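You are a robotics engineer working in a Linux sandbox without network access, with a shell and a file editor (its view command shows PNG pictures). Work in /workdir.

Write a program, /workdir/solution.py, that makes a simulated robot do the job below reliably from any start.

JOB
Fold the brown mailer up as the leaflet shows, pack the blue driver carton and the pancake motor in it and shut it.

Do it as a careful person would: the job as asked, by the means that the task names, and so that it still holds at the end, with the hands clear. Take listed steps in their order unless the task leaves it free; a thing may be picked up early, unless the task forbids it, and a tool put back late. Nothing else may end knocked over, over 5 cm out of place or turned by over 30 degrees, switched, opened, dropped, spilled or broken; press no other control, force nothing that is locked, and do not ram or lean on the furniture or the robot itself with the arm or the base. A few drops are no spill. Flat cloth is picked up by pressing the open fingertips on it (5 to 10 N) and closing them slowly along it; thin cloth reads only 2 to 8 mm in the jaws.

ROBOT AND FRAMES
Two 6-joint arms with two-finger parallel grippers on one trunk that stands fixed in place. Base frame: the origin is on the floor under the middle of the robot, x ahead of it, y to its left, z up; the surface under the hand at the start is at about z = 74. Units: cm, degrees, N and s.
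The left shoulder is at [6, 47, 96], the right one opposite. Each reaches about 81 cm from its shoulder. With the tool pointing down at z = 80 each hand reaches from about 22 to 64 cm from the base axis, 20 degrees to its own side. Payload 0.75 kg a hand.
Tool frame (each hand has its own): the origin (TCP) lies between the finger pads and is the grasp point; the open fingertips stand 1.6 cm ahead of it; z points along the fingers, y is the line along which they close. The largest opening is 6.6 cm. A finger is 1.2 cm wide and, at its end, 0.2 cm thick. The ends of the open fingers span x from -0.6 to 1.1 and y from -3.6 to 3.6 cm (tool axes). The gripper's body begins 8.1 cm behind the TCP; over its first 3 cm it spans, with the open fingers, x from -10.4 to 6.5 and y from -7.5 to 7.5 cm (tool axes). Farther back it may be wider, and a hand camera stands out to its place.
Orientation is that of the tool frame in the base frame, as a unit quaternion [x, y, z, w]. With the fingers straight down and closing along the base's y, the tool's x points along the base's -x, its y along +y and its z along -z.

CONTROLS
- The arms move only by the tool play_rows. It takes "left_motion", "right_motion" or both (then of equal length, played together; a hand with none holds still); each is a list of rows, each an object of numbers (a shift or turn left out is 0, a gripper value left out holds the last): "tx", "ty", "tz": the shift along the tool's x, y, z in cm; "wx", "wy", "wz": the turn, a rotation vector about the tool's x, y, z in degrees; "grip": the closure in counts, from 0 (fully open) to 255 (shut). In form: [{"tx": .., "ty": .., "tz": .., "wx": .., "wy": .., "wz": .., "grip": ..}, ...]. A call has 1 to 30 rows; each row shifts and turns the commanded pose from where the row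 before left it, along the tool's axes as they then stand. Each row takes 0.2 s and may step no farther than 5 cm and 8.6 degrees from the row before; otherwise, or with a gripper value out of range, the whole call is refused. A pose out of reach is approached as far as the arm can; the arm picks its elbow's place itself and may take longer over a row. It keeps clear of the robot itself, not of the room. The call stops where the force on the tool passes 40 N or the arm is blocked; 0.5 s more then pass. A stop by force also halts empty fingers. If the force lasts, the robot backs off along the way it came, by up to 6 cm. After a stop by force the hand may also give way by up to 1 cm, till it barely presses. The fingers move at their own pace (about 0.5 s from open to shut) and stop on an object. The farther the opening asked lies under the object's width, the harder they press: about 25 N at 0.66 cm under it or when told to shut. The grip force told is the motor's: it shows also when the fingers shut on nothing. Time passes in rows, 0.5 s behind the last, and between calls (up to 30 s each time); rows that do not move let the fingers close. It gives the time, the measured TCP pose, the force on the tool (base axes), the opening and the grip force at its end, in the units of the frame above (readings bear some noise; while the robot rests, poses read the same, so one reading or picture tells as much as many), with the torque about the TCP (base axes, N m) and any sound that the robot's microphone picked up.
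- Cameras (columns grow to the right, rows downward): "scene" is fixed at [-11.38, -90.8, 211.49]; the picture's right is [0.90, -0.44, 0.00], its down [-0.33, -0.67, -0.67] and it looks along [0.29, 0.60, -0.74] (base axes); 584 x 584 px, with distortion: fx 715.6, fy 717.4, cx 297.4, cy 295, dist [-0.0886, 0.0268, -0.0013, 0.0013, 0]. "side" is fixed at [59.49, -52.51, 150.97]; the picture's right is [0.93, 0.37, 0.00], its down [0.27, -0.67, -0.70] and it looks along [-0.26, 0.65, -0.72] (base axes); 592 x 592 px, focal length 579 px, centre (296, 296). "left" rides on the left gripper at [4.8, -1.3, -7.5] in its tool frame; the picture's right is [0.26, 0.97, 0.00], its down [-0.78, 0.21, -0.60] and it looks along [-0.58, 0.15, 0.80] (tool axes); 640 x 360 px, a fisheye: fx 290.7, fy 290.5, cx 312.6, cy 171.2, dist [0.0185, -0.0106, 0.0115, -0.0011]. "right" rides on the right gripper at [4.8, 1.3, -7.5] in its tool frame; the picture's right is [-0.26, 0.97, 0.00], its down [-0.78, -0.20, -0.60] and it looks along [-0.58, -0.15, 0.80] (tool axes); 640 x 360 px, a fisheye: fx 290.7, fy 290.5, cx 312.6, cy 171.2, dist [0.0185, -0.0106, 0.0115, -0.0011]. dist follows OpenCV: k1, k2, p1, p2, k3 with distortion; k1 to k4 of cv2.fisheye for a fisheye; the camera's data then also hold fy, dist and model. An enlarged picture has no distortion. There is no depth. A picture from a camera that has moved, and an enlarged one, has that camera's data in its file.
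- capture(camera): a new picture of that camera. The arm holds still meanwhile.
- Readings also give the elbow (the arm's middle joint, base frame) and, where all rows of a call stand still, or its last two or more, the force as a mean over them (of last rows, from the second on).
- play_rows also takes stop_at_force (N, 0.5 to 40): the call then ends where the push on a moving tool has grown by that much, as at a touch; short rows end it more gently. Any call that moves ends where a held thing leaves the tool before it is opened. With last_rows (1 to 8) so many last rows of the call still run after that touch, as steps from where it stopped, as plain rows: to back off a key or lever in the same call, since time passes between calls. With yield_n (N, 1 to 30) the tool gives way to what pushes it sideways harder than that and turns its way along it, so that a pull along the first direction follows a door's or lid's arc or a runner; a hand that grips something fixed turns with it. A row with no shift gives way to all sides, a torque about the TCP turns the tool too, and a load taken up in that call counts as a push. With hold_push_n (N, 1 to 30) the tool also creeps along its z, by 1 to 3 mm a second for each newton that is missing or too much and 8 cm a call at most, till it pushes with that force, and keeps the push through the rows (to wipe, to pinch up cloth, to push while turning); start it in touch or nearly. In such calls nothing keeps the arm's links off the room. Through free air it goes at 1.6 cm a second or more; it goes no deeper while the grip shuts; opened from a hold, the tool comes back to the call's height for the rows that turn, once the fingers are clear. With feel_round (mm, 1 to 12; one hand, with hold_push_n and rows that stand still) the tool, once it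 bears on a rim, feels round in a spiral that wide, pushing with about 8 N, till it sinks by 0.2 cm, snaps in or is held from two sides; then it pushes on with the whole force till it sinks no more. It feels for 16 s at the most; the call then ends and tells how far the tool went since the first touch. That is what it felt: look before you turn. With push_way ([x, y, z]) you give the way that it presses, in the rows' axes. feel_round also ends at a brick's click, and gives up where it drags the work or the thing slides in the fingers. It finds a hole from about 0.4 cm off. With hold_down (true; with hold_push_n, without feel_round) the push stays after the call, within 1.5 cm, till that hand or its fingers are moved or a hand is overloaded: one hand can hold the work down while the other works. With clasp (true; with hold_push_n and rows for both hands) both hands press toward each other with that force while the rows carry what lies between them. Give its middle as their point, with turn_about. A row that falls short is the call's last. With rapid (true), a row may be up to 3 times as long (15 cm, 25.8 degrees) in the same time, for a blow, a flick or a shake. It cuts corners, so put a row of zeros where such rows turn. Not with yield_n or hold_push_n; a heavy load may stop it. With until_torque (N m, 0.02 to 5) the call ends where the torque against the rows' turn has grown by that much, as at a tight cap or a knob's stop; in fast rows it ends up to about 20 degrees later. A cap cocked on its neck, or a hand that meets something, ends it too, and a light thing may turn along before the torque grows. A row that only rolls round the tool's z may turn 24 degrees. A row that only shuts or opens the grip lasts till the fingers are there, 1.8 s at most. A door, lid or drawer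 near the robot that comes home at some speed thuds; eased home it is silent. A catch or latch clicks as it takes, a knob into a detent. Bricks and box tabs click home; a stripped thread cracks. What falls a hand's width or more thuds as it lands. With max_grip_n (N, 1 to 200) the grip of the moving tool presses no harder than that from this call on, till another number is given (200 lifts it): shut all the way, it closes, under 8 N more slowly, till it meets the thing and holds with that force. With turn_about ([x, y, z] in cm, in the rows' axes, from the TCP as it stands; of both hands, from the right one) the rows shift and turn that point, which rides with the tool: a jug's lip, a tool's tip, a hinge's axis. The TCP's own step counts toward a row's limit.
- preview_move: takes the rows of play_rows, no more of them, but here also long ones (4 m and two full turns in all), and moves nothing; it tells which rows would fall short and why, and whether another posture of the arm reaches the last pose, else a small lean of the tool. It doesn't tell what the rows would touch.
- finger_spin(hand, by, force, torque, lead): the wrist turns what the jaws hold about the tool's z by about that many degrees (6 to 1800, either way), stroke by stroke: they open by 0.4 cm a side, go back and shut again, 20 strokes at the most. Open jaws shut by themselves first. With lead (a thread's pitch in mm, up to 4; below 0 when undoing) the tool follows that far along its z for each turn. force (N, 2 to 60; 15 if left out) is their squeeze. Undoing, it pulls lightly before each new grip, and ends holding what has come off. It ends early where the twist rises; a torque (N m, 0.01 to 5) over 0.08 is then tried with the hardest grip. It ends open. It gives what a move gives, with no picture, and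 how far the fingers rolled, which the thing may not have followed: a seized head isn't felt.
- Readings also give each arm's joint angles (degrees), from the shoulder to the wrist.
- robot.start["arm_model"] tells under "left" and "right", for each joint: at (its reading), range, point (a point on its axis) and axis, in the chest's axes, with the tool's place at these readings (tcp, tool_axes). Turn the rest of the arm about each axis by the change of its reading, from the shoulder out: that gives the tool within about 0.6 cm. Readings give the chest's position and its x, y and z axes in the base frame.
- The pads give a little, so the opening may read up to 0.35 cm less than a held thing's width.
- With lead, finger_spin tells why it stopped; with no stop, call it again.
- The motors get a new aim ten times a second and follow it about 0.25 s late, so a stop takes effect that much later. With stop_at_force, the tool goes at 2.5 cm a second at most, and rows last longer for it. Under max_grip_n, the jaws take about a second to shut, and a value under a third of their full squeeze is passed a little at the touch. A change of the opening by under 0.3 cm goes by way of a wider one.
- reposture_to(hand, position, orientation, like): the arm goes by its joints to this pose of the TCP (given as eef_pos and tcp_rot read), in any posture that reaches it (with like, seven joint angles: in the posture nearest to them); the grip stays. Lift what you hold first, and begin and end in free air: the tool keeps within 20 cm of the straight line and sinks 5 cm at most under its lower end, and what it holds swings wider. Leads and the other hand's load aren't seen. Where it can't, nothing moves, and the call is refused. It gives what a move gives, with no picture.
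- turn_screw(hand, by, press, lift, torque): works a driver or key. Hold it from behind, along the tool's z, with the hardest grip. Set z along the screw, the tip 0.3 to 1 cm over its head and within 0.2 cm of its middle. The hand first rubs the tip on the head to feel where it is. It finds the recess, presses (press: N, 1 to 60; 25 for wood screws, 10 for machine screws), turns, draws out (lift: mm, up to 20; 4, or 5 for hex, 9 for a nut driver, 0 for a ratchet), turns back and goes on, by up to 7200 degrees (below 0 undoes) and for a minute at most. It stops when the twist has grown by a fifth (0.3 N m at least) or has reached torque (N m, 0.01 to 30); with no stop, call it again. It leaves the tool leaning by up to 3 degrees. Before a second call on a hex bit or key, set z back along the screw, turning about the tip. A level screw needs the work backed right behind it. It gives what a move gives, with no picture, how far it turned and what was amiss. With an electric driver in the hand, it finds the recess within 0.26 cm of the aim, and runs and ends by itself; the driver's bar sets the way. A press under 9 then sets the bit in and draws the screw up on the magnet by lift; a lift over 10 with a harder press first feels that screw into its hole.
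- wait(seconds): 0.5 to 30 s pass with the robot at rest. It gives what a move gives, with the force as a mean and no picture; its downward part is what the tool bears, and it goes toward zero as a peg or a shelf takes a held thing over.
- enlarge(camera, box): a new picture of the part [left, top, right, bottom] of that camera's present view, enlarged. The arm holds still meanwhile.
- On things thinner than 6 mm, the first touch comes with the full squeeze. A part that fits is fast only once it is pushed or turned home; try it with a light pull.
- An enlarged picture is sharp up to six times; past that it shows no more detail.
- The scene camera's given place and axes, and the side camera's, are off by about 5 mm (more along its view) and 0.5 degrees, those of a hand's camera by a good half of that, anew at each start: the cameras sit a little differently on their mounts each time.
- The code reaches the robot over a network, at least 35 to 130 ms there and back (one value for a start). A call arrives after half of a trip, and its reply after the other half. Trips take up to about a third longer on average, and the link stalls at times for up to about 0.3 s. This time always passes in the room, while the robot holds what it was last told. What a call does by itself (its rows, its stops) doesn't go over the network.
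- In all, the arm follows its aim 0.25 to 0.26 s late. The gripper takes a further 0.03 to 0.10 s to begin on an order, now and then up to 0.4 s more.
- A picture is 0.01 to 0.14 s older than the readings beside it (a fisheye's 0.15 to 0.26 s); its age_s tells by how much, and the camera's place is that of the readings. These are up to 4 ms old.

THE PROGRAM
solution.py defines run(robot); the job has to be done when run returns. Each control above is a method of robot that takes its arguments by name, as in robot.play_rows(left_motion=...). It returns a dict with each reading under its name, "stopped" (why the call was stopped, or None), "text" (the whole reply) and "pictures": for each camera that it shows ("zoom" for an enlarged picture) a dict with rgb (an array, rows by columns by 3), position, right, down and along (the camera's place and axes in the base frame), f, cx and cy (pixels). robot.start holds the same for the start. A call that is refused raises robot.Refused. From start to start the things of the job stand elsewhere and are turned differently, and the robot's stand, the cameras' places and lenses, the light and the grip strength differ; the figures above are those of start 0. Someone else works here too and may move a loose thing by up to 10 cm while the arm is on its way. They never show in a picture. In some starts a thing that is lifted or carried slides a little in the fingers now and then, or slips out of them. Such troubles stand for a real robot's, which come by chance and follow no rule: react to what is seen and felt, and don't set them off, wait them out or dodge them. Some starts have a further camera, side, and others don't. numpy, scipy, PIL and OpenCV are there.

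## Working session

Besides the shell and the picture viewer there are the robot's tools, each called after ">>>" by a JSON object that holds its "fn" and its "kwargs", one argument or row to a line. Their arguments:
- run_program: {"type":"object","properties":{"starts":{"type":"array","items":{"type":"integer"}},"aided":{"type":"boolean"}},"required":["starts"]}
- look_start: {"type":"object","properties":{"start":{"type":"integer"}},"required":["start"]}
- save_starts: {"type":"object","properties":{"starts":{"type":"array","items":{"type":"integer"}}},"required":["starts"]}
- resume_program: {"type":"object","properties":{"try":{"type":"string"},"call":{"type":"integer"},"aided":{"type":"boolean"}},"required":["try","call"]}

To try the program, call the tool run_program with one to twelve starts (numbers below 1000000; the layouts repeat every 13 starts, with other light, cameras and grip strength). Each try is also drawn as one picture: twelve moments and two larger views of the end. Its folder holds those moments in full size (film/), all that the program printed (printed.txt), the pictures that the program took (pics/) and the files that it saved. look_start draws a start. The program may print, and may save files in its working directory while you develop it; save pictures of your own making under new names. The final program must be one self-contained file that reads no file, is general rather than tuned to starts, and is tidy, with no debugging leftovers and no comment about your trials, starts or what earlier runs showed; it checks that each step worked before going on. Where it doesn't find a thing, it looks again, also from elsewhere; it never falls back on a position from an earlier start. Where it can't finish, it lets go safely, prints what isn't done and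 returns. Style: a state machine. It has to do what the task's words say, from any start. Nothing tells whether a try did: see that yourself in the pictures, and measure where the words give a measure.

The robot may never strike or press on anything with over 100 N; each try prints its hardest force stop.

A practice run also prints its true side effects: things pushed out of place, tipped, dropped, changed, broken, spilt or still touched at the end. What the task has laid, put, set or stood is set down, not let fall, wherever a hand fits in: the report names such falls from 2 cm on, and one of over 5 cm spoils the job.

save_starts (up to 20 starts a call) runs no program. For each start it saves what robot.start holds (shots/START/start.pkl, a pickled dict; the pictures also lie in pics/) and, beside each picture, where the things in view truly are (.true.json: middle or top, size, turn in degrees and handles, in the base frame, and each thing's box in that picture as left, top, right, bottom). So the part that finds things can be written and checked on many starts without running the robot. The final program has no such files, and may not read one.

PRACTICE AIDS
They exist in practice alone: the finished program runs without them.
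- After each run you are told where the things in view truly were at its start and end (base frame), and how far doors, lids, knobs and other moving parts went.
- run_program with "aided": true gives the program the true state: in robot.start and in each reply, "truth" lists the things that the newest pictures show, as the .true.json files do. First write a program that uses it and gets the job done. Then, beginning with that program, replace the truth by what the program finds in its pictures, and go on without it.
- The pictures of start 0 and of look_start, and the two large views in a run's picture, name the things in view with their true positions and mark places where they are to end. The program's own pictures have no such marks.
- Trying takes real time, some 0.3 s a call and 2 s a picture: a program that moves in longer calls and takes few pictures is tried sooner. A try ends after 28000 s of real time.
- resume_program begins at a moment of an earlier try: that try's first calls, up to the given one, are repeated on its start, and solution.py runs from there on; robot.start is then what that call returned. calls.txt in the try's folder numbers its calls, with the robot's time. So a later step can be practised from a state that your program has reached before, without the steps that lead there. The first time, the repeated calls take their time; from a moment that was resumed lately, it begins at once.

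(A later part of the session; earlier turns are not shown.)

>>> {"fn": "run_program", "kwargs": {
  "starts": [0,4,7,8],
  "aided": true
}}

```text
start 0: the program ran to its end; ended at 468 s after 201 calls; force stops 0; side effects: none; picture: runs/092_start0/film.png
truly, at the start (base frame, cm): brown mailer middle [34.3, 14.3, 74.1], turned -93.0 degrees; blue driver carton middle [31.2, 41.9, 74.9], turned -10.0 degrees; brown mailer inside top [34.7, 14.3, 74.3], turned -93.0 degrees; pancake motor middle [42.0, -20.8, 74.9], turned -80.0 degrees; brown mailer right front ear middle [24.6, 2.7, 74.1], turned to -0.0 degrees (shut 90.0, open 0.0); brown mailer right outer wall middle [33.5, 1.3, 74.1], turned to -0.0 degrees (shut 90.0, open 0.0); brown mailer right wall top middle [33.3, -2.2, 74.1], turned to 0.0 degrees (shut 90.0, open 0.0); brown mailer right inner wall middle [33.1, -5.6, 74.1], turned to 0.0 degrees (shut 90.0, open 0.0); brown mailer right back ear middle [42.4, 1.6, 74.1], turned to 0.0 degrees (shut 90.0, open 0.0); brown mailer front wall middle [25.3, 14.8, 74.1], turned to 0.0 degrees (shut 90.0, open 0.0); brown mailer back wall middle [43.3, 13.7, 74.1], turned to -0.0 degrees (shut 90.0, open 0.0); brown mailer left inner wall middle [35.5, 34.2, 74.1], turned to 0.0 degrees (shut 90.0, open 0.0); brown mailer left back ear middle [43.9, 25.8, 74.1], turned to 0.0 degrees (shut 90.0, open 0.0); brown mailer left wall top middle [35.3, 30.7, 74.1], turned to 0.0 degrees (shut 90.0, open 0.0); brown mailer left outer wall middle [35.1, 27.3, 74.1], turned to -0.0 degrees (shut 90.0, open 0.0); brown mailer right lid wing middle [51.6, 2.2, 74.1], turned to 0.0 degrees (shut 90.0, open 0.0)
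truly, at the end (base frame, cm): brown mailer middle [35.6, 8.4, 74.2], turned -67.0 degrees; blue driver carton middle [42.0, 46.9, 74.9], turned -1.0 degrees; brown mailer inside top [36.0, 8.5, 74.3], turned -67.0 degrees; pancake motor middle [46.6, -34.1, 74.9], turned -80.0 degrees; brown mailer tuck flap middle [40.7, 10.5, 94.7], turned to 0.1 degrees (shut 90.0, open 0.0); brown mailer left lid wing middle [36.6, 20.8, 86.3], turned to 1.0 degrees (shut 90.0, open 0.0); brown mailer right lid wing middle [45.3, 0.5, 86.3], turned to 0.1 degrees (shut 90.0, open 0.0); brown mailer lid middle [41.0, 10.7, 86.2], turned to 4.1 degrees (shut 90.0, open 0.0); brown mailer left front ear middle [24.3, 16.1, 77.2], turned to -37.0 degrees (shut 90.0, open 0.0); brown mailer right front ear middle [33.4, -5.2, 77.2], turned to -36.2 degrees (shut 90.0, open 0.0); brown mailer left back ear middle [37.0, 22.0, 77.1], turned to -13.5 degrees (shut 90.0, open 0.0); brown mailer right back ear middle [46.4, -0.1, 77.1], turned to -13.5 degrees (shut 90.0, open 0.0); brown mailer left wall top middle [29.2, 23.5, 74.2], turned to -0.2 degrees (shut 90.0, open 0.0); brown mailer left inner wall middle [27.8, 26.7, 74.2], turned to 0.2 degrees (shut 90.0, open 0.0); brown mailer left outer wall middle [30.5, 20.3, 74.2], turned to 0.1 degrees (shut 90.0, open 0.0); brown mailer right wall top middle [42.1, -6.8, 74.2], turned to 1.0 degrees (shut 90.0, open 0.0)
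truly, parts that move: brown mailer right front ear turns from 90 (shut) to 0 (open) degrees: -0 at the start, -67.5 to -0 on the way, -36.2 at the end; brown mailer right outer wall turns from 90 (shut) to 0 (open) degrees: -0 at the start, -0.1 to 1.3 on the way, -0 at the end; brown mailer right wall top turns from 90 (shut) to 0 (open) degrees: 0 at the start, -0.2 to 1.1 on the way, 1 at the end; brown mailer right inner wall turns from 90 (shut) to 0 (open) degrees: 0 at the start, 0 to 0.3 on the way, 0.2 at the end; brown mailer right back ear turns from 90 (shut) to 0 (open) degrees: 0 at the start, -29.3 to 0 on the way, -13.5 at the end; brown mailer front wall turns from 90 (shut) to 0 (open) degrees: 0 at the start, 0 to 158.4 on the way, 91.1 at the end; brown mailer back wall turns from 90 (shut) to 0 (open) degrees: -0 at the start, -0 to 148.5 on the way, 88.3 at the end; brown mailer left inner wall turns from 90 (shut) to 0 (open) degrees: 0 at the start, 0 to 0.4 on the way, 0.2 at the end

start 4: the program ran to its end; ended at 693 s after 296 calls; force stops 1, the hardest at 40 N; side effects: spares box right side is still touched; spares box right inner is still touched; picture: runs/092_start4/film.png
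truly, at the start (base frame, cm): brown mailer middle [34.3, 14.2, 74.1], turned -115.0 degrees; blue driver carton middle [27.7, 45.6, 74.9], turned 10.0 degrees; brown mailer inside top [34.7, 14.0, 74.3], turned -115.0 degrees; pancake motor middle [36.5, -21.3, 74.9], turned -85.0 degrees; brown mailer left front ear middle [31.3, 28.9, 74.1], turned to -0.0 degrees (shut 90.0, open 0.0); brown mailer right back ear middle [37.3, -0.6, 74.1], turned to 0.0 degrees (shut 90.0, open 0.0); brown mailer left wall top middle [41.3, 29.1, 74.1], turned to 0.0 degrees (shut 90.0, open 0.0); brown mailer left inner wall middle [42.7, 32.2, 74.1], turned to 0.0 degrees (shut 90.0, open 0.0); brown mailer right outer wall middle [28.8, 2.4, 74.1], turned to -0.0 degrees (shut 90.0, open 0.0); brown mailer left outer wall middle [39.8, 25.9, 74.1], turned to -0.0 degrees (shut 90.0, open 0.0); brown mailer right wall top middle [27.3, -0.8, 74.1], turned to 0.0 degrees (shut 90.0, open 0.0); brown mailer right inner wall middle [25.9, -3.9, 74.1], turned to 0.0 degrees (shut 90.0, open 0.0); brown mailer right lid wing middle [46.0, -3.5, 74.1], turned to 0.0 degrees (shut 90.0, open 0.0); brown mailer back wall middle [42.5, 10.3, 74.1], turned to -0.0 degrees (shut 90.0, open 0.0); brown mailer front wall middle [26.1, 18.0, 74.1], turned to 0.0 degrees (shut 90.0, open 0.0); brown mailer right front ear middle [21.1, 6.9, 74.1], turned to -0.0 degrees (shut 90.0, open 0.0)
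truly, at the end (base frame, cm): brown mailer middle [38.4, 0.3, 74.2], turned -88.0 degrees; blue driver carton middle [27.7, 45.6, 74.9], turned 10.0 degrees; brown mailer inside top [38.8, 0.3, 74.3], turned -88.0 degrees; pancake motor middle [46.7, -33.9, 74.9], turned -84.0 degrees; brown mailer right wall top middle [38.9, -12.1, 80.2], turned to 28.7 degrees (shut 90.0, open 0.0); brown mailer right inner wall middle [38.8, -9.0, 80.4], turned to 89.2 degrees (shut 90.0, open 0.0); brown mailer right outer wall middle [38.8, -10.8, 77.0], turned to 65.4 degrees (shut 90.0, open 0.0); brown mailer right back ear middle [42.3, -9.2, 77.4], turned to 86.1 degrees (shut 90.0, open 0.0); brown mailer right front ear middle [35.6, -9.3, 77.1], turned to 88.7 degrees (shut 90.0, open 0.0); brown mailer right lid wing middle [45.1, -10.5, 86.2], turned to 1.2 degrees (shut 90.0, open 0.0); brown mailer front wall middle [32.6, 0.1, 77.3], turned to 91.2 degrees (shut 90.0, open 0.0); brown mailer lid middle [44.7, 0.6, 86.2], turned to 4.6 degrees (shut 90.0, open 0.0); brown mailer back wall middle [44.5, 0.5, 77.3], turned to 85.7 degrees (shut 90.0, open 0.0); brown mailer tuck flap middle [44.7, 0.6, 94.7], turned to 0.3 degrees (shut 90.0, open 0.0); brown mailer left back ear middle [41.5, 10.1, 77.4], turned to 86.1 degrees (shut 90.0, open 0.0); brown mailer left front ear middle [34.7, 10.5, 77.1], turned to 72.6 degrees (shut 90.0, open 0.0)
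truly, parts that move: brown mailer left front ear turns from 90 (shut) to 0 (open) degrees: -0 at the start, -67.4 to 141.9 on the way, 72.6 at the end; brown mailer right back ear turns from 90 (shut) to 0 (open) degrees: 0 at the start, -24 to 152.1 on the way, 86.1 at the end; brown mailer left wall top turns from 90 (shut) to 0 (open) degrees: 0 at the start, -0.3 to 0 on the way, -0 at the end; brown mailer left inner wall turns from 90 (shut) to 0 (open) degrees: 0 at the start, 0 to 0.3 on the way, 0.1 at the end; brown mailer right outer wall turns from 90 (shut) to 0 (open) degrees: -0 at the start, -0.1 to 90.5 on the way, 65.4 at the end; brown mailer left outer wall turns from 90 (shut) to 0 (open) degrees: -0 at the start, -0 to 1.4 on the way, 0 at the end; brown mailer right wall top turns from 90 (shut) to 0 (open) degrees: 0 at the start, -0.3 to 70.2 on the way, 28.7 at the end; brown mailer right inner wall turns from 90 (shut) to 0 (open) degrees: 0 at the start, 0 to 127.5 on the way, 89.2 at the end

start 7: the program ran to its end; ended at 1133 s after 509 calls; force stops 0; side effects: none; picture: runs/092_start7/film.png
truly, at the start (base frame, cm): brown mailer middle [30.1, 9.2, 74.1], turned -80.0 degrees; blue driver carton middle [46.9, 43.0, 74.9], turned -20.0 degrees; brown mailer inside top [30.5, 9.3, 74.3], turned -80.0 degrees; pancake motor middle [35.3, -25.2, 74.9], turned -84.0 degrees; brown mailer left lid wing middle [45.8, 23.3, 74.1], turned to 0.0 degrees (shut 90.0, open 0.0); brown mailer right outer wall middle [32.4, -3.6, 74.1], turned to -0.0 degrees (shut 90.0, open 0.0); brown mailer right front ear middle [23.5, -4.3, 74.1], turned to -0.0 degrees (shut 90.0, open 0.0); brown mailer right wall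 top middle [33.0, -7.0, 74.1], turned to 0.0 degrees (shut 90.0, open 0.0); brown mailer left back ear middle [36.7, 22.7, 74.1], turned to 0.0 degrees (shut 90.0, open 0.0); brown mailer right inner wall middle [33.7, -10.4, 74.1], turned to 0.0 degrees (shut 90.0, open 0.0); brown mailer front wall middle [21.2, 7.6, 74.1], turned to 0.0 degrees (shut 90.0, open 0.0); brown mailer right back ear middle [41.0, -1.1, 74.1], turned to 0.0 degrees (shut 90.0, open 0.0); brown mailer left inner wall middle [26.5, 28.8, 74.1], turned to 0.0 degrees (shut 90.0, open 0.0); brown mailer left wall top middle [27.2, 25.4, 74.1], turned to 0.0 degrees (shut 90.0, open 0.0); brown mailer back wall middle [39.0, 10.8, 74.1], turned to -0.0 degrees (shut 90.0, open 0.0); brown mailer left outer wall middle [27.8, 22.0, 74.1], turned to -0.0 degrees (shut 90.0, open 0.0)
truly, at the end (base frame, cm): brown mailer middle [40.9, -0.2, 74.1], turned -95.0 degrees; blue driver carton middle [40.3, 3.5, 75.2], turned 173.0 degrees; brown mailer inside top [41.3, -0.2, 74.3], turned -95.0 degrees; pancake motor middle [40.0, -3.8, 75.2], turned 94.0 degrees; brown mailer tuck flap middle [34.8, 0.3, 86.3], turned to 54.6 degrees (shut 90.0, open 0.0); brown mailer right lid wing middle [39.9, -8.7, 82.0], turned to 93.1 degrees (shut 90.0, open 0.0); brown mailer left lid wing middle [41.3, 8.4, 82.0], turned to 93.0 degrees (shut 90.0, open 0.0); brown mailer right wall top middle [40.1, -9.7, 80.5], turned to 88.0 degrees (shut 90.0, open 0.0); brown mailer left wall top middle [41.7, 9.3, 80.5], turned to 89.8 degrees (shut 90.0, open 0.0); brown mailer lid middle [42.0, -0.3, 83.8], turned to 52.8 degrees (shut 90.0, open 0.0); brown mailer left front ear middle [38.5, 9.6, 77.1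], turned to 89.5 degrees (shut 90.0, open 0.0); brown mailer right front ear middle [36.9, -9.4, 77.1], turned to 89.5 degrees (shut 90.0, open 0.0); brown mailer right outer wall middle [40.1, -10.0, 77.3], turned to 89.6 degrees (shut 90.0, open 0.0); brown mailer left outer wall middle [41.7, 9.6, 77.3], turned to 89.6 degrees (shut 90.0, open 0.0); brown mailer right inner wall middle [40.2, -9.3, 77.4], turned to 91.3 degrees (shut 90.0, open 0.0); brown mailer left inner wall middle [41.7, 8.9, 77.4], turned to 89.6 degrees (shut 90.0, open 0.0)
truly, parts that move: brown mailer left lid wing turns from 90 (shut) to 0 (open) degrees: 0 at the start, 0 to 159.4 on the way, 93 at the end; brown mailer right outer wall turns from 90 (shut) to 0 (open) degrees: -0 at the start, -0.1 to 90.6 on the way, 89.6 at the end; brown mailer right front ear turns from 90 (shut) to 0 (open) degrees: -0 at the start, -67 to 157.8 on the way, 89.5 at the end; brown mailer right wall top turns from 90 (shut) to 0 (open) degrees: 0 at the start, -0.3 to 90.2 on the way, 88 at the end; brown mailer left back ear turns from 90 (shut) to 0 (open) degrees: 0 at the start, -24.1 to 151.2 on the way, 89.5 at the end; brown mailer right inner wall turns from 90 (shut) to 0 (open) degrees: 0 at the start, -0.1 to 123.8 on the way, 91.3 at the end; brown mailer front wall turns from 90 (shut) to 0 (open) degrees: 0 at the start, 0 to 157.7 on the way, 91.2 at the end; brown mailer right back ear turns from 90 (shut) to 0 (open) degrees: 0 at the start, -24.1 to 151.5 on the way, 89.5 at the end

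start 8: the program ran to its end; ended at 191 s after 96 calls; force stops 1, the hardest at 40 N; side effects: spares box is still touched; spares box front is still touched; picture: runs/092_start8/film.png
truly, at the start (base frame, cm): brown mailer middle [36.7, 10.2, 74.1], turned -70.0 degrees; blue driver carton middle [34.6, 44.5, 74.9], turned 2.0 degrees; brown mailer inside top [37.1, 10.4, 74.3], turned -70.0 degrees; pancake motor middle [28.2, -18.1, 74.9], turned -72.0 degrees; brown mailer right front ear middle [32.5, -4.2, 74.1], turned to -0.0 degrees (shut 90.0, open 0.0); brown mailer right outer wall middle [41.2, -2.0, 74.1], turned to 0.0 degrees (shut 90.0, open 0.0); brown mailer right wall top middle [42.4, -5.2, 74.2], turned to -0.0 degrees (shut 90.0, open 0.0); brown mailer right inner wall middle [43.6, -8.4, 74.2], turned to 0.0 degrees (shut 90.0, open 0.0); brown mailer front wall middle [28.2, 7.1, 74.1], turned to 0.0 degrees (shut 90.0, open 0.0); brown mailer left lid wing middle [49.8, 26.8, 74.2], turned to 0.0 degrees (shut 90.0, open 0.0); brown mailer right back ear middle [49.3, 2.0, 74.2], turned to 0.0 degrees (shut 90.0, open 0.0); brown mailer left back ear middle [40.9, 24.7, 74.1], turned to 0.0 degrees (shut 90.0, open 0.0); brown mailer back wall middle [45.2, 13.4, 74.1], turned to -0.0 degrees (shut 90.0, open 0.0); brown mailer left inner wall middle [29.8, 28.9, 74.1], turned to 0.0 degrees (shut 90.0, open 0.0); brown mailer left wall top middle [31.0, 25.7, 74.1], turned to -0.0 degrees (shut 90.0, open 0.0); brown mailer left outer wall middle [32.2, 22.4, 74.1], turned to -0.0 degrees (shut 90.0, open 0.0)
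truly, at the end (base frame, cm): brown mailer middle [35.6, 8.3, 74.1], turned -67.0 degrees; blue driver carton middle [34.6, 44.5, 74.9], turned 2.0 degrees; brown mailer inside top [35.9, 8.5, 74.3], turned -67.0 degrees; pancake motor middle [46.2, -34.6, 74.9], turned -72.0 degrees; brown mailer back wall middle [43.8, 11.9, 74.9], turned to 14.5 degrees (shut 90.0, open 0.0); brown mailer front wall middle [32.5, 7.0, 76.0], turned to 143.2 degrees (shut 90.0, open 0.0); brown mailer right front ear middle [36.6, -4.2, 76.7], turned to -21.6 degrees (shut 90.0, open 0.0); brown mailer right outer wall middle [40.7, -3.6, 74.2], turned to 0.7 degrees (shut 90.0, open 0.0); brown mailer right back ear middle [48.5, 0.7, 74.9], turned to 0.0 degrees (shut 90.0, open 0.0); brown mailer right wall top middle [42.1, -6.8, 74.2], turned to -0.2 degrees (shut 90.0, open 0.0); brown mailer right inner wall middle [43.5, -9.9, 74.3], turned to -0.0 degrees (shut 90.0, open 0.0); brown mailer lid middle [51.7, 15.3, 77.1], turned to -0.6 degrees (shut 90.0, open 0.0); brown mailer left back ear middle [38.9, 23.0, 74.9], turned to 0.0 degrees (shut 90.0, open 0.0); brown mailer left outer wall middle [30.4, 20.3, 74.2], turned to 0.2 degrees (shut 90.0, open 0.0); brown mailer left front ear middle [27.1, 17.7, 76.7], turned to -21.6 degrees (shut 90.0, open 0.0); brown mailer right lid wing middle [56.2, 5.2, 77.1], turned to 0.1 degrees (shut 90.0, open 0.0)
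truly, parts that move: brown mailer right front ear turns from 90 (shut) to 0 (open) degrees: -0 at the start, -21.9 to -0 on the way, -21.6 at the end; brown mailer right outer wall turns from 90 (shut) to 0 (open) degrees: 0 at the start, 0 to 1.3 on the way, 0.7 at the end; brown mailer right wall top turns from 90 (shut) to 0 (open) degrees: -0 at the start, -0.2 to -0 on the way, -0.2 at the end; brown mailer right inner wall turns from 90 (shut) to 0 (open) degrees: 0 at the start, 0 to 0.2 on the way, -0 at the end; brown mailer front wall turns from 90 (shut) to 0 (open) degrees: 0 at the start, 0 to 143.3 on the way, 143.2 at the end; brown mailer left lid wing turns from 90 (shut) to 0 (open) degrees: 0 at the start, 0 to 3.9 on the way, 1.3 at the end; brown mailer right back ear turns from 90 (shut) to 0 (open) degrees: 0 at the start, 0 to 0 on the way, 0 at the end; brown mailer left back ear turns from 90 (shut) to 0 (open) degrees: 0 at the start, 0 to 0.1 on the way, 0 at the end
```

```bash
cd /workdir; cut -c1-230 runs/092_start7/out.txt | tail -n +8
```

```text
gap 4.7
[44 66s 128r] LOOK1 [29.86  9.29 10.42] d[ 0.01  0.01 -0.01] err[ 0.01  0.01 -0.01] fit 572/669/12 
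--- placing the blank 1
[48 81s] dragged [-0.31 -0.15  0.  ] [-0.05  0.64  0.  ] | l e=[0.21 0.27 0.08] F=[-2  6  8] | r e=[-0.22  0.6  -0.  ] F=[-10  -8  10]
astray ['right'] [array([ 0.01,  0.33, -0.78])]
[55 91s 176r] LOOK2 [34.82  8.28 23.8 ] d[ 0.02  0.28 -0.2 ] err[-0.03 -0.03 -0.62] fit 613/701/13 
--- creasing the back wall 1
[58 100s] pressed [ 0.11 -0.72  0.45] | r e=[0.01 0.23 0.15] F=[ 2  2 21]
[62 107s] pressed [23.35 10.39 -0.03] | l e=[-0.19  0.11 -0.02] F=[-4  1  8]
[63 112s] at edge [22.64 10.07  0.07] | l e=[-0.09  0.17  0.12] F=[ 8  5 -4]
[64 114s] started [22.57 10.04  1.94] | l e=[-0.04  0.11  0.  ] F=[15  0 -4]
[65 119s] top | l e=[-0.11  0.09  0.03] F=[11 -1 -2]
[72 129s 238r] LOOK3 [34.91  8.42 23.84] d[0.09 0.14 0.04] err[ 0.06 -0.09 -0.59] fit 519/668/9 B=7 lid=0
--- deepening the back wall's crease 1
[76 144s] pressed [-0.95 -0.16  0.41] | r e=[-0.02  0.16  0.11] F=[-5 -8 23]
[86 164s 286r] LOOK4 [34.93  8.49 23.89] d[0.02 0.07 0.05] err[-0.02 -0.02 -0.54] fit 531/674/13 B=19 lid=0
--- raising the front wall 1
[90 176s] under [-10.61   6.99   0.22] | l e=[-0.05  0.14  0.01] F=[-2  1 14] | r e=[-0.08 -0.01 -0.02] F=[-4 -8  2]
[97 195s] bent [-1.42  6.97  2.13] | l e=[ 0.1  -0.04  0.13] F=[-3  6 22] | r e=[-0.13 -0.06 -0.27] F=[-7 -5 10]
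[104 207s 359r] LOOK5 [35.45  8.45 24.37] d[ 0.52 -0.05  0.49] err[-0.2  -0.07 -0.05] fit 530/765/4 F=112(+21) B=1(-14) Lfe=8(+43) Rfe=19(+54)
OVERRIDE [35.65  8.52 24.43] t14 Rfe=-35 Lfe=-35 F=91 B=15
would not fit [232.18 773.16 177.69]
would not fit [232.18 773.16 177.69]
--- raising the back wall 1
[108 222s] pressed [-0.87 -0.19  0.42] | r e=[0.04 0.22 0.12] F=[-2 -2 21]
[115 240s] pressed [ 0.06 15.08  0.32] | r e=[ 0.09 -0.05  0.02] F=[-4 -3 20]
[118 252s] over | l e=[-0.08 -0.02 -0.16] F=[-2  3  3] | r e=[ 0.1  -0.04  0.02] F=[-3 -2 20]
[123 260s 447r] LOOK6 [35.49  8.59 24.27] d[-0.16  0.07 -0.16] err[ 0.04 -0.03 -0.16] fit 553/646/40 F=90 B=78 lid=6
--- setting the back wall 1
[128 283s] over [1.71 2.23 3.22] | l e=[0.34 0.42 0.42] F=[ 5 -1 10] | r e=[ 0.11 -0.02  0.02] F=[-2 -1 20]
[137 298s 513r] LOOK7 [35.45  8.53 24.38] d[-0.04 -0.06  0.11] err[ 0.   -0.09 -0.05] fit 763/891/9 F=90 B=86 lid=5 Lfe=-34 Lbe=-9 Rfe=-34 Rbe=-9
--- turning the mailer square 1
[142 322s] dragged [-0.17 -0.17  0.  ] [-1.01  1.45  0.  ] | l e=[0.17 0.18 0.05] F=[-6  5  8] | r e=[ 0.94  1.39 -0.01] F=[ 8  6 10]
astray ['right'] [array([-0.27,  0.14, -0.7 ])]
[150 334s 572r] LOOK8 [34.86  1.18  2.22] d[-0.14  1.18  2.22] err[-0.05 -0.03 -0.21] fit 758/863/7 F=90 B=83
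--- turning the mailer square 2
[154 347s] dragged [-0.01 -0.11  0.  ] [-0.68  1.05  0.  ] | l e=[0.02 0.11 0.04] F=[-9  8 13] | r e=[ 0.64  1.01 -0.02] F=[5 4 8]
astray ['left', 'right'] [array([ 0.14, -0.09, -0.49]), array([-0.12,  0.35, -0.67])]
[162 358s 613r] LOOK9 [35.12  0.7   0.67] d[0.12 0.7  0.67] err[ 0.01 -0.12 -0.75] fit 777/877/8 F=90 B=83
[166 374s] pressed [-1.08  3.18  0.5 ] | r e=[0.12 0.11 0.19] F=[ 1  0 22]
[171 375s 642r] LOOK10 [35.28  1.03  0.64] d[ 0.16  0.33 -0.03] err[-0.03 -0.09 -0.78] fit 483/536/12 F=90 B=83
--- folding the left ears 1
astray ['left'] [array([-1.36, -0.14, -0.  ])]
astray ['left'] [array([-0.52, -0.25, -0.04])]
[177 394s] bent | l e=[1.68 0.54 0.26] F=[ 4 -2 -6] | r e=[ 0.7  -0.29  0.22] F=[ 1 -2 20]
astray ['left'] [array([1.23, 0.65, 0.19])]
[183 410s] bent | l e=[0.3  0.01 0.06] F=[-3  3  3] | r e=[ 0.69 -0.28  0.22] F=[ 1 -2 20]
[189 417s 718r] LOOK11 [36.26  0.48 -5.16] d[ 0.99 -0.55 -5.81] err[-0.05 -0.04 -0.59] fit 429/486/27 F=80 B=83 Lfe=71 Lbe=-9
--- folding the left ears 2
[193 434s] bent | l e=[-0.3  -0.07 -0.05] F=[ 4 -2 -5] | r e=[ 0.67 -0.25  0.22] F=[ 1 -2 19]
[198 450s] bent | l e=[0.32 0.02 0.04] F=[-4  4  4] | r e=[ 0.66 -0.25  0.22] F=[ 1 -2 20]
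[204 456s 780r] LOOK12 [36.26  0.52 -5.18] d[ 0.    0.04 -0.02] err[-0.05 -0.01 -0.6 ] fit 442/508/19 F=80 B=75 Lfe=92 Lbe=87
[209 475s] pressed [-1.2   3.21  0.46] | l e=[-0.01 -0.08  0.16] F=[-2  2 23]
[214 482s 816r] LOOK13 [36.34  0.41 -5.13] d[ 0.07 -0.11  0.05] err[-0.07 -0.01 -0.55] fit 412/489/13 F=80 B=75
--- folding the right ears 1
astray ['right'] [array([-0.71, -0.05,  0.27])]
astray ['right'] [array([-0.68,  0.21,  0.24])]
[220 502s] bent | l e=[0.55 0.2  0.19] F=[ 1  3 21] | r e=[ 0.63 -0.54 -0.66] F=[-1 -2  4]
astray ['right'] [array([ 0.43, -0.37, -0.11])]
astray ['right'] [array([ 0.87, -0.94, -0.16])]
astray ['right'] [array([ 0.94, -0.84, -0.13])]
[228 520s] bent | l e=[0.71 0.33 0.17] F=[ 1  4 21] | r e=[-2.58  1.74  0.3 ] F=[-3 -4  4]
astray ['right'] [array([-1.91,  1.74,  0.21])]
[235 528s 889r] LOOK14 [37.55  0.95  1.95] d[1.21 0.54 7.08] err[-0.06 -0.08 -0.47] fit 401/470/15 F=73 B=82 Rfe=72 Rbe=15
--- folding the right ears 2
[239 546s] bent | l e=[0.7  0.3  0.17] F=[ 1  3 21] | r e=[ 0.47 -0.22  0.08] F=[-4 -4  4]
[245 553s 930r] LOOK15 [37.54  0.93  1.99] d[-0.01 -0.02  0.03] err[-0.06 -0.1  -0.44] fit 421/491/11 F=73 B=75 Rfe=72 Rbe=86
--- creasing the right flap 1
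[248 564s] pressed [ 0.31 23.93  0.  ] | r e=[-0.09 -0.02 -0.01] F=[-4 -2  8]
[249 568s] at edge [ 0.32 22.81  0.03] | r e=[-0.08  0.19  0.02] F=[ -2 -12   5]
[250 571s] started [ 0.41 22.57  1.83] | r e=[ 0.05 -0.08 -0.14] F=[ -1 -13  -4]
[251 576s] top | r e=[0.04 0.08 0.16] F=[ 1 -6  3]
[257 585s 978r] LOOK16 [37.58  0.97  2.22] d[0.04 0.04 0.24] err[-0.03 -0.06 -0.2 ] fit 413/486/12 Ri=23
--- squaring the front wall for the right one 1
--- squaring the back wall for the right one 1
[272 614s 1038r] LOOK17 [37.55  0.95  2.28] d[-0.02 -0.02  0.05] err[-0.05 -0.08 -0.15] fit 454/521/11 F=92 B=87
--- rolling the right wall 1
[276 629s] up [37.61  1.03  2.43] t0 Rt=14 Ro=91 Ri=51 Rbe=94 Lfe=91 Rfe=92 F=83 Lbe=87 B=86 | l e=[0.7  0.29 0.17] F=[ 1  2 20] | r e=[ 0.41 -0.23  0.41] F=[ 0 -1 12]
[280 641s] rolled [37.41  0.93  2.43] t0 Rt=60 Ri=120 Ro=90 Rbe=90 Rfe=90 F=84 B=86 lid=5 Lfe=91 Lbe=87 | l e=[ 0.1  -0.13  0.02] F=[-2 10 18] | r e=[-0.15 -0.21 -0.58] F=[ 1 -5  4]
   NOTE 283 heard: click, click
[283 649s] seated | l e=[ 0.08 -0.18  0.01] F=[-1  7 17] | r e=[-0.16 -0.02 -0.3 ] F=[-3 -2 26]
[290 665s 1135r] LOOK18 [37.29  0.88  2.27] d[-0.27 -0.08 -0.  ] err[-0.02 -0.05 -0.15] fit 743/868/0 F=85 B=85 Ro=89 Rt=89 Ri=97(+7)
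[294 682s] pressed [-1.23  3.19  0.49] | r e=[-0.04  0.1   0.18] F=[-3 -4 23]
[299 683s 1164r] LOOK19 [37.38  1.05  2.32] d[0.09 0.17 0.05] err[-0.02 -0.08 -0.1 ] fit 421/486/13 F=84 B=86 Ri=97(+7)
--- creasing the left flap 1
[302 693s] pressed [ 0.39 23.99  0.03] | l e=[0.01 0.09 0.04] F=[-1  0 11]
[303 698s] at edge [ 0.32 22.86  0.06] | l e=[-0.07 -0.15  0.02] F=[-7 16  5]
[304 700s] started [ 0.37 22.64  1.84] | l e=[-0.02  0.1  -0.16] F=[-2 13 -5]
[305 706s] top | l e=[0.01 0.   0.18] F=[1 6 0]
[311 714s 1212r] LOOK20 [37.44  1.06  2.3 ] d[ 0.06  0.01 -0.03] err[-0.06 -0.07 -0.13] fit 425/480/12 Li=20 Ri=97(+7)
--- rolling the left wall 1
[315 728s] up [37.6   1.13  2.43] t0 Lt=15 Lo=91 Li=53 Lbe=95 Ri=90 Rfe=90 Ro=90 Lfe=94 F=84 Rt=89 Rbe=90 | l e=[0.35 0.25 0.3 ] F=[-3  2 13] | r e=[0.1  0.1  0.18] F=[-2 -3 22]
[319 740s] rolled [37.1   1.23  0.43] t0 Lt=60 Li=120 Lo=90 Lbe=90 Lfe=90 F=85 B=85 lid=4 Ri=90 Rfe=90 Ro=90 | l e=[-0.01  0.24 -0.55] F=[0 5 2] | r e=[0.   0.22 0.14] F=[ -3 -10  19]
   NOTE 322 heard: click, click
[322 748s] seated | l e=[-0.11 -0.08 -0.32] F=[-2  0 27] | r e=[-0.01  0.29  0.12] F=[-1 -7 17]
[329 764s 1302r] LOOK21 [36.94  0.84  0.92] d[-0.5  -0.22 -1.38] err[-0.07 -0.09 -0.5 ] fit 722/831/0 F=85 B=84 Lo=89 Lt=93(+3) Li=87(-2) Ri=97(+6)
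--- packing the pancake motor 1
hover pancake motor [ 47.06 -34.12   0.  ] [ 47.06 -34.19   0.  ]
gap 4.69
gap 4.69
gap 4.69
[338 790s] down 4.69 | r e=[-0.09  0.06 -0.01] F=[0 1 3]
inspect pancake motor None
inspect pancake motor [37.12 -2.25  0.  ]
--- packing the driver carton 1
hover driver carton [ 46.46  43.3  -20.32] [ 46.65  43.19 -20.56]
gap 4.41
gap 4.41
gap 4.41
[357 829s] down 4.41 | l e=[-0.15  0.06 -0.02] F=[0 0 2]
inspect driver carton [36.56  4.    0.  ]
[368 844s 1380r] LOOK25 [36.93  0.84  0.92] d[-0.01  0.   -0.  ] err[-0.08 -0.09 -0.5 ] fit 707/813/53 B=84 Lt=93(+3) Ri=97(+6)
--- turning the wings in 1
[373 863s] turned [38.21  1.04  2.43] t0 Lw=101 Rw=98 lid=9 Rt=89 Lt=90 Lbe=90 Rbe=90 Li=89 Ri=91 Lo=90 Ro=90 | l e=[ 0.23  0.44 -0.15] F=[-3  8  0] | r e=[ 0.41 -0.45 -0.06] F=[-3 -7  2]
[379 872s 1412r] LOOK26 [38.06  0.9   1.38] d[1.13 0.05 0.46] err[-0.04 -0.14 -0.05] fit 712/851/57 B=84 lid=6 Lt=93(+3) Lw=56 Ri=97(+6) Rw=54
--- setting the wings 1
[384 894s] pinched [38.41  1.04  1.43] t0 Lw=159 Rw=160 lid=5 Lt=90 Rt=89 Lbe=90 Rbe=90 Li=89 Ri=91 Lo=90 Ro=90 | l e=[ 0.37  0.41 -0.11] F=[-6  5  2] | r e=[ 0.44 -0.46 -0.06] F=[-6 -6  1]
[391 906s 1447r] LOOK27 [38.57  0.93  0.98] d[ 0.51  0.03 -0.4 ] err[-0.03 -0.11 -0.45] fit 704/848/56 B=84 lid=6 Lt=93(+3) Lw=94 Ri=96(+6) Rw=94
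--- creasing the tuck 1
[398 931s] turned [38.4   1.24  1.43] t0 tuck=98 Rbe=90 lid=5 Rw=93 B=85 Rt=89 Ri=91 Ro=90 Rfe=90 Lw=93 F=85 Lbe=90 | l e=[0.36 0.21 0.07] F=[-5  5  5] | r e=[0.02 0.06 0.32] F=[ 8  3 -5]
   NOTE 401 right hand out of reach, approached as far as the arm can: row 1 (row 1: joint 2 at its end (1 is at the shoulder); short by 0.7 cm and 1.0 degrees)
astray ['right'] [array([-0.72, 16.48,  0.47])]
astray ['right'] [array([-0.2 ,  6.1 , -1.04])]
[408 943s 1507r] LOOK28 [38.47  1.18  0.92] d[-0.1   0.25 -0.06] err[-0.03 -0.06 -0.51] fit 709/844/46 F=85 B=84 lid=6 tuck=51 Lt=93(+3) Ri=96(+6)
--- tucking the lid in 1
[413 962s] 40 [38.2   1.14  0.43] t0 tuck=89 B=85 Rbe=90 lid=27 Rw=93 Rt=89 Ri=91 Ro=90 Rfe=90 Lw=93 F=85 Lbe=90 | l e=[ 0.85 -0.02  2.83] F=[-1  1 14] | r e=[-0.16  0.04 -0.17] F=[-9 -6  4]
[415 966s] 70 [39.32 -0.36 -3.57] t0 tuck=62 B=86 F=85 lid=83 Rbe=90 Rw=93 Rfe=90 Rt=88 Ri=91 Ro=90 Lw=93 Lfe=90 | l e=[-1.43 -0.6  -0.19] F=[-8  2  9] | r e=[ 1.03 -0.77  0.22] F=[17  6 -6]
[417 970s] 80 | l e=[-0.16  0.15 -0.41] F=[-3  6  6] | r e=[-0.26  0.13 -0.22] F=[-2 -1  2]
[424 980s 1570r] LOOK29 [39.34 -0.32 -5.45] d[ 0.86 -1.49 -6.37] err[-0.08 -0.06  0.13] fit 507/634/0 F=86 B=91 lid=50 tuck=53 Lt=93(+3) Ri=96(+5)
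--- tucking the lid in 2
   NOTE 427 left hand out of reach, approached as far as the arm can: row 7 (row 7: joint 2 at its end (1 is at the shoulder); short by 1.6 cm and 1.0 degrees)
astray ['right', 'left'] [array([-0.19,  0.1 ,  0.91]), array([1.8 , 4.98, 0.19])]
   NOTE 428 left hand out of reach, approached as far as the arm can: row 1 (row 1: joint 2 at its end (1 is at the shoulder); short by 2.5 cm and 0.0 degrees)
astray ['left'] [array([0.89, 2.56, 0.53])]
   NOTE 429 left hand out of reach, approached as far as the arm can: row 1 (row 1: joint 2 at its end (1 is at the shoulder); short by 1.8 cm and 0.0 degrees)
   NOTE 430 left hand out of reach, approached as far as the arm can: row 1 (row 1: joint 2 at its end (1 is at the shoulder); short by 2.0 cm and 2.0 degrees)
[431 996s] 40 [39.41 -0.25 -5.57] t0 tuck=52 Lbe=90 Lt=90 Li=89 Lw=93 Lo=90 B=91 lid=50 Lfe=90 F=86 Rw=93 Rt=88 | l e=[ 0.29  2.26 -0.1 ] F=[1 0 4] | r e=[-1.75  0.22  4.35] F=[0 1 3]
[433 1000s] 70 [39.41 -0.25 -4.57] t0 tuck=58 Lbe=90 Lt=90 Li=89 lid=60 Lw=93 Lo=90 B=91 F=86 Lfe=90 Rw=93 Rt=88 | l e=[ 0.15  2.3  -0.22] F=[1 1 3] | r e=[-2.2  -0.1   3.83] F=[0 1 4]
   NOTE 434 left hand out of reach, approached as far as the arm can: row 3 (row 3: joint 2 at its end (1 is at the shoulder); short by 0.4 cm and 0.0 degrees)
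[435 1003s] 80 | l e=[-1.09  1.56 -0.64] F=[-14   6   3] | r e=[-1.4  -0.2   4.68] F=[-4 -9  0]
astray ['left'] [array([-1.37,  1.73, -0.52])]
astray ['left'] [array([0.25, 0.17, 1.1 ])]
astray ['right'] [array([-1.12,  0.13,  5.74])]
astray ['right'] [array([-0.15,  0.05,  2.23])]
astray ['left', 'right'] [array([ 0.35, -0.29, -1.13]), array([ 0.19,  0.23, -1.57])]
[447 1018s 1631r] LOOK30 [39.22 -0.25 -4.51] d[-0.12  0.07  0.94] err[-0.1  -0.1   0.07] fit 492/613/0 F=86 B=91 lid=50 tuck=56 Lt=94(+4) Ri=96(+5)
--- tucking the lid in 3
   NOTE 450 left hand out of reach, approached as far as the arm can: row 8 (row 8: joint 2 at its end (1 is at the shoulder); short by 1.6 cm and 1.0 degrees)
astray ['right', 'left'] [array([0.08, 0.08, 0.65]), array([1.62, 3.2 , 0.13])]
   NOTE 452 left hand out of reach, approached as far as the arm can: row 1 (row 1: joint 2 at its end (1 is at the shoulder); short by 1.0 cm and 1.0 degrees)
[453 1033s] 40 [39.11 -0.16 -3.57] t0 tuck=56 Lbe=90 B=91 Lt=90 Li=89 Lw=93 Lo=90 lid=50 Lfe=90 F=86 Rw=93 Rbe=90 | l e=[-0.06  0.97 -0.53] F=[ 3 -1  3] | r e=[-1.52  0.11  4.63] F=[0 0 4]
[455 1037s] 70 [39.01 -0.16 -3.57] t0 tuck=61 Lbe=90 B=91 lid=58 Li=89 Lt=90 Lo=90 Lw=93 F=86 Lfe=90 Rw=93 Rt=88 | l e=[-0.22  1.05 -0.77] F=[ 4 -2  1] | r e=[-2.23 -0.03  4.16] F=[0 2 4]
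   NOTE 456 left hand out of reach, approached as far as the arm can: row 4 (row 4: joint 2 at its end (1 is at the shoulder); short by 0.4 cm and 0.0 degrees)
[457 1040s] 80 | l e=[-1.34  0.73 -0.69] F=[-14   7   4] | r e=[-1.42 -0.02  5.22] F=[ -4 -10   1]
astray ['left'] [array([-1.55,  0.71, -0.37])]
astray ['left'] [array([0.26, 0.29, 1.2 ])]
astray ['right'] [array([-1.24,  0.3 ,  6.37])]
astray ['right'] [array([-0.03, -0.  ,  2.33])]
astray ['left', 'right'] [array([ 0.21, -0.24, -1.14]), array([-0.04,  0.26, -1.69])]
[469 1055s 1687r] LOOK31 [39.   -0.27 -3.57] d[-0.22 -0.02  0.94] err[-0.02 -0.12  0.01] fit 497/618/0 F=86 B=91 lid=50 tuck=56 Lt=94(+4) Ri=96(+5)
--- tucking the lid in 4
   NOTE 472 left hand out of reach, approached as far as the arm can: row 9 (row 9: joint 2 at its end (1 is at the shoulder); short by 1.5 cm and 0.0 degrees)
astray ['left'] [array([1.31, 1.32, 0.07])]
astray ['left'] [array([-0.17,  0.23, -1.44])]
[476 1073s] 40 [39.01 -0.16 -3.57] t0 tuck=89 B=91 Lbe=90 lid=63 Lw=93 Lt=90 F=86 Li=89 Lo=90 Lfe=90 Rw=93 Rt=88 | l e=[0.06 0.03 0.03] F=[-11   6   4] | r e=[-0.75  0.35 -0.23] F=[-7 -7  4]
[478 1077s] 70 [39.41 -0.05 -1.57] t0 tuck=86 lid=77 B=91 Lbe=90 F=91 Lw=93 Lt=90 Lfe=90 Li=90 Lo=90 Rw=93 Rt=88 | l e=[0.25 0.17 0.02] F=[2 0 2] | r e=[-0.96  0.42 -0.32] F=[-4  2  6]
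   NOTE 479 left hand out of reach, approached as far as the arm can: row 4 (row 4: joint 2 at its end (1 is at the shoulder); short by 0.4 cm and 0.0 degrees)
[480 1080s] 80 | l e=[-1.22 -0.61  0.37] F=[2 0 2] | r e=[ 0.77 -0.28  0.23] F=[-4 -6  0]
astray ['left'] [array([-1.44, -0.84,  0.15])]
astray ['left'] [array([0.19, 0.06, 1.26])]
astray ['right'] [array([ 0.78, -0.33,  1.9 ])]
astray ['right'] [array([-0.24,  0.13,  1.81])]
astray ['left', 'right'] [array([ 0.22, -0.19, -0.98]), array([-0.09,  0.32, -1.2 ])]
astray ['right'] [array([ 0.01, -0.21, -0.47])]
[493 1096s 1741r] LOOK32 [40.07  0.15 -2.74] d[1.07 0.42 0.83] err[-0.04 -0.1  -0.16] fit 494/630/0 F=91 B=91 lid=50 tuck=56 Lt=94(+4) Ri=96(+5)
--- tucking the lid in 5
[498 1112s] 40 [40.11  0.15 -2.57] t0 tuck=90 B=91 lid=65 Rbe=90 Rw=93 F=91 Rt=88 Ri=91 Ro=90 Rfe=90 Lw=93 Lt=90 | l e=[-0.78 -0.16 -0.44] F=[-8  9  2] | r e=[ 0.19 -0.04  0.22] F=[-8 -7  4]
[500 1116s] 70 [40.51 -0.05 -3.57] t0 tuck=85 lid=78 B=91 F=91 Rbe=90 Rw=93 Rt=88 Rfe=90 Ri=91 Ro=90 Lw=93 Lt=90 | l e=[-1.06 -0.23 -0.4 ] F=[-4  0  8] | r e=[ 0.31 -0.22  0.2 ] F=[-8 -6  4]
[502 1121s] 80 | l e=[-0.31  0.19 -0.68] F=[-5  8  3] | r e=[-0.02  0.07  0.12] F=[-14  -6   4]
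[509 1130s 1804r] LOOK33 [40.65 -0.12 -4.55] d[ 0.58 -0.27 -1.82] err[-0.06 -0.08  0.02] fit 503/624/1 F=86 B=91 lid=53 tuck=55 Lt=94(+4) Li=87(-3) Ri=96(+5)
--- tucking the lid in 6
GAVE UP tucking the lid in 1130.5 1804
```

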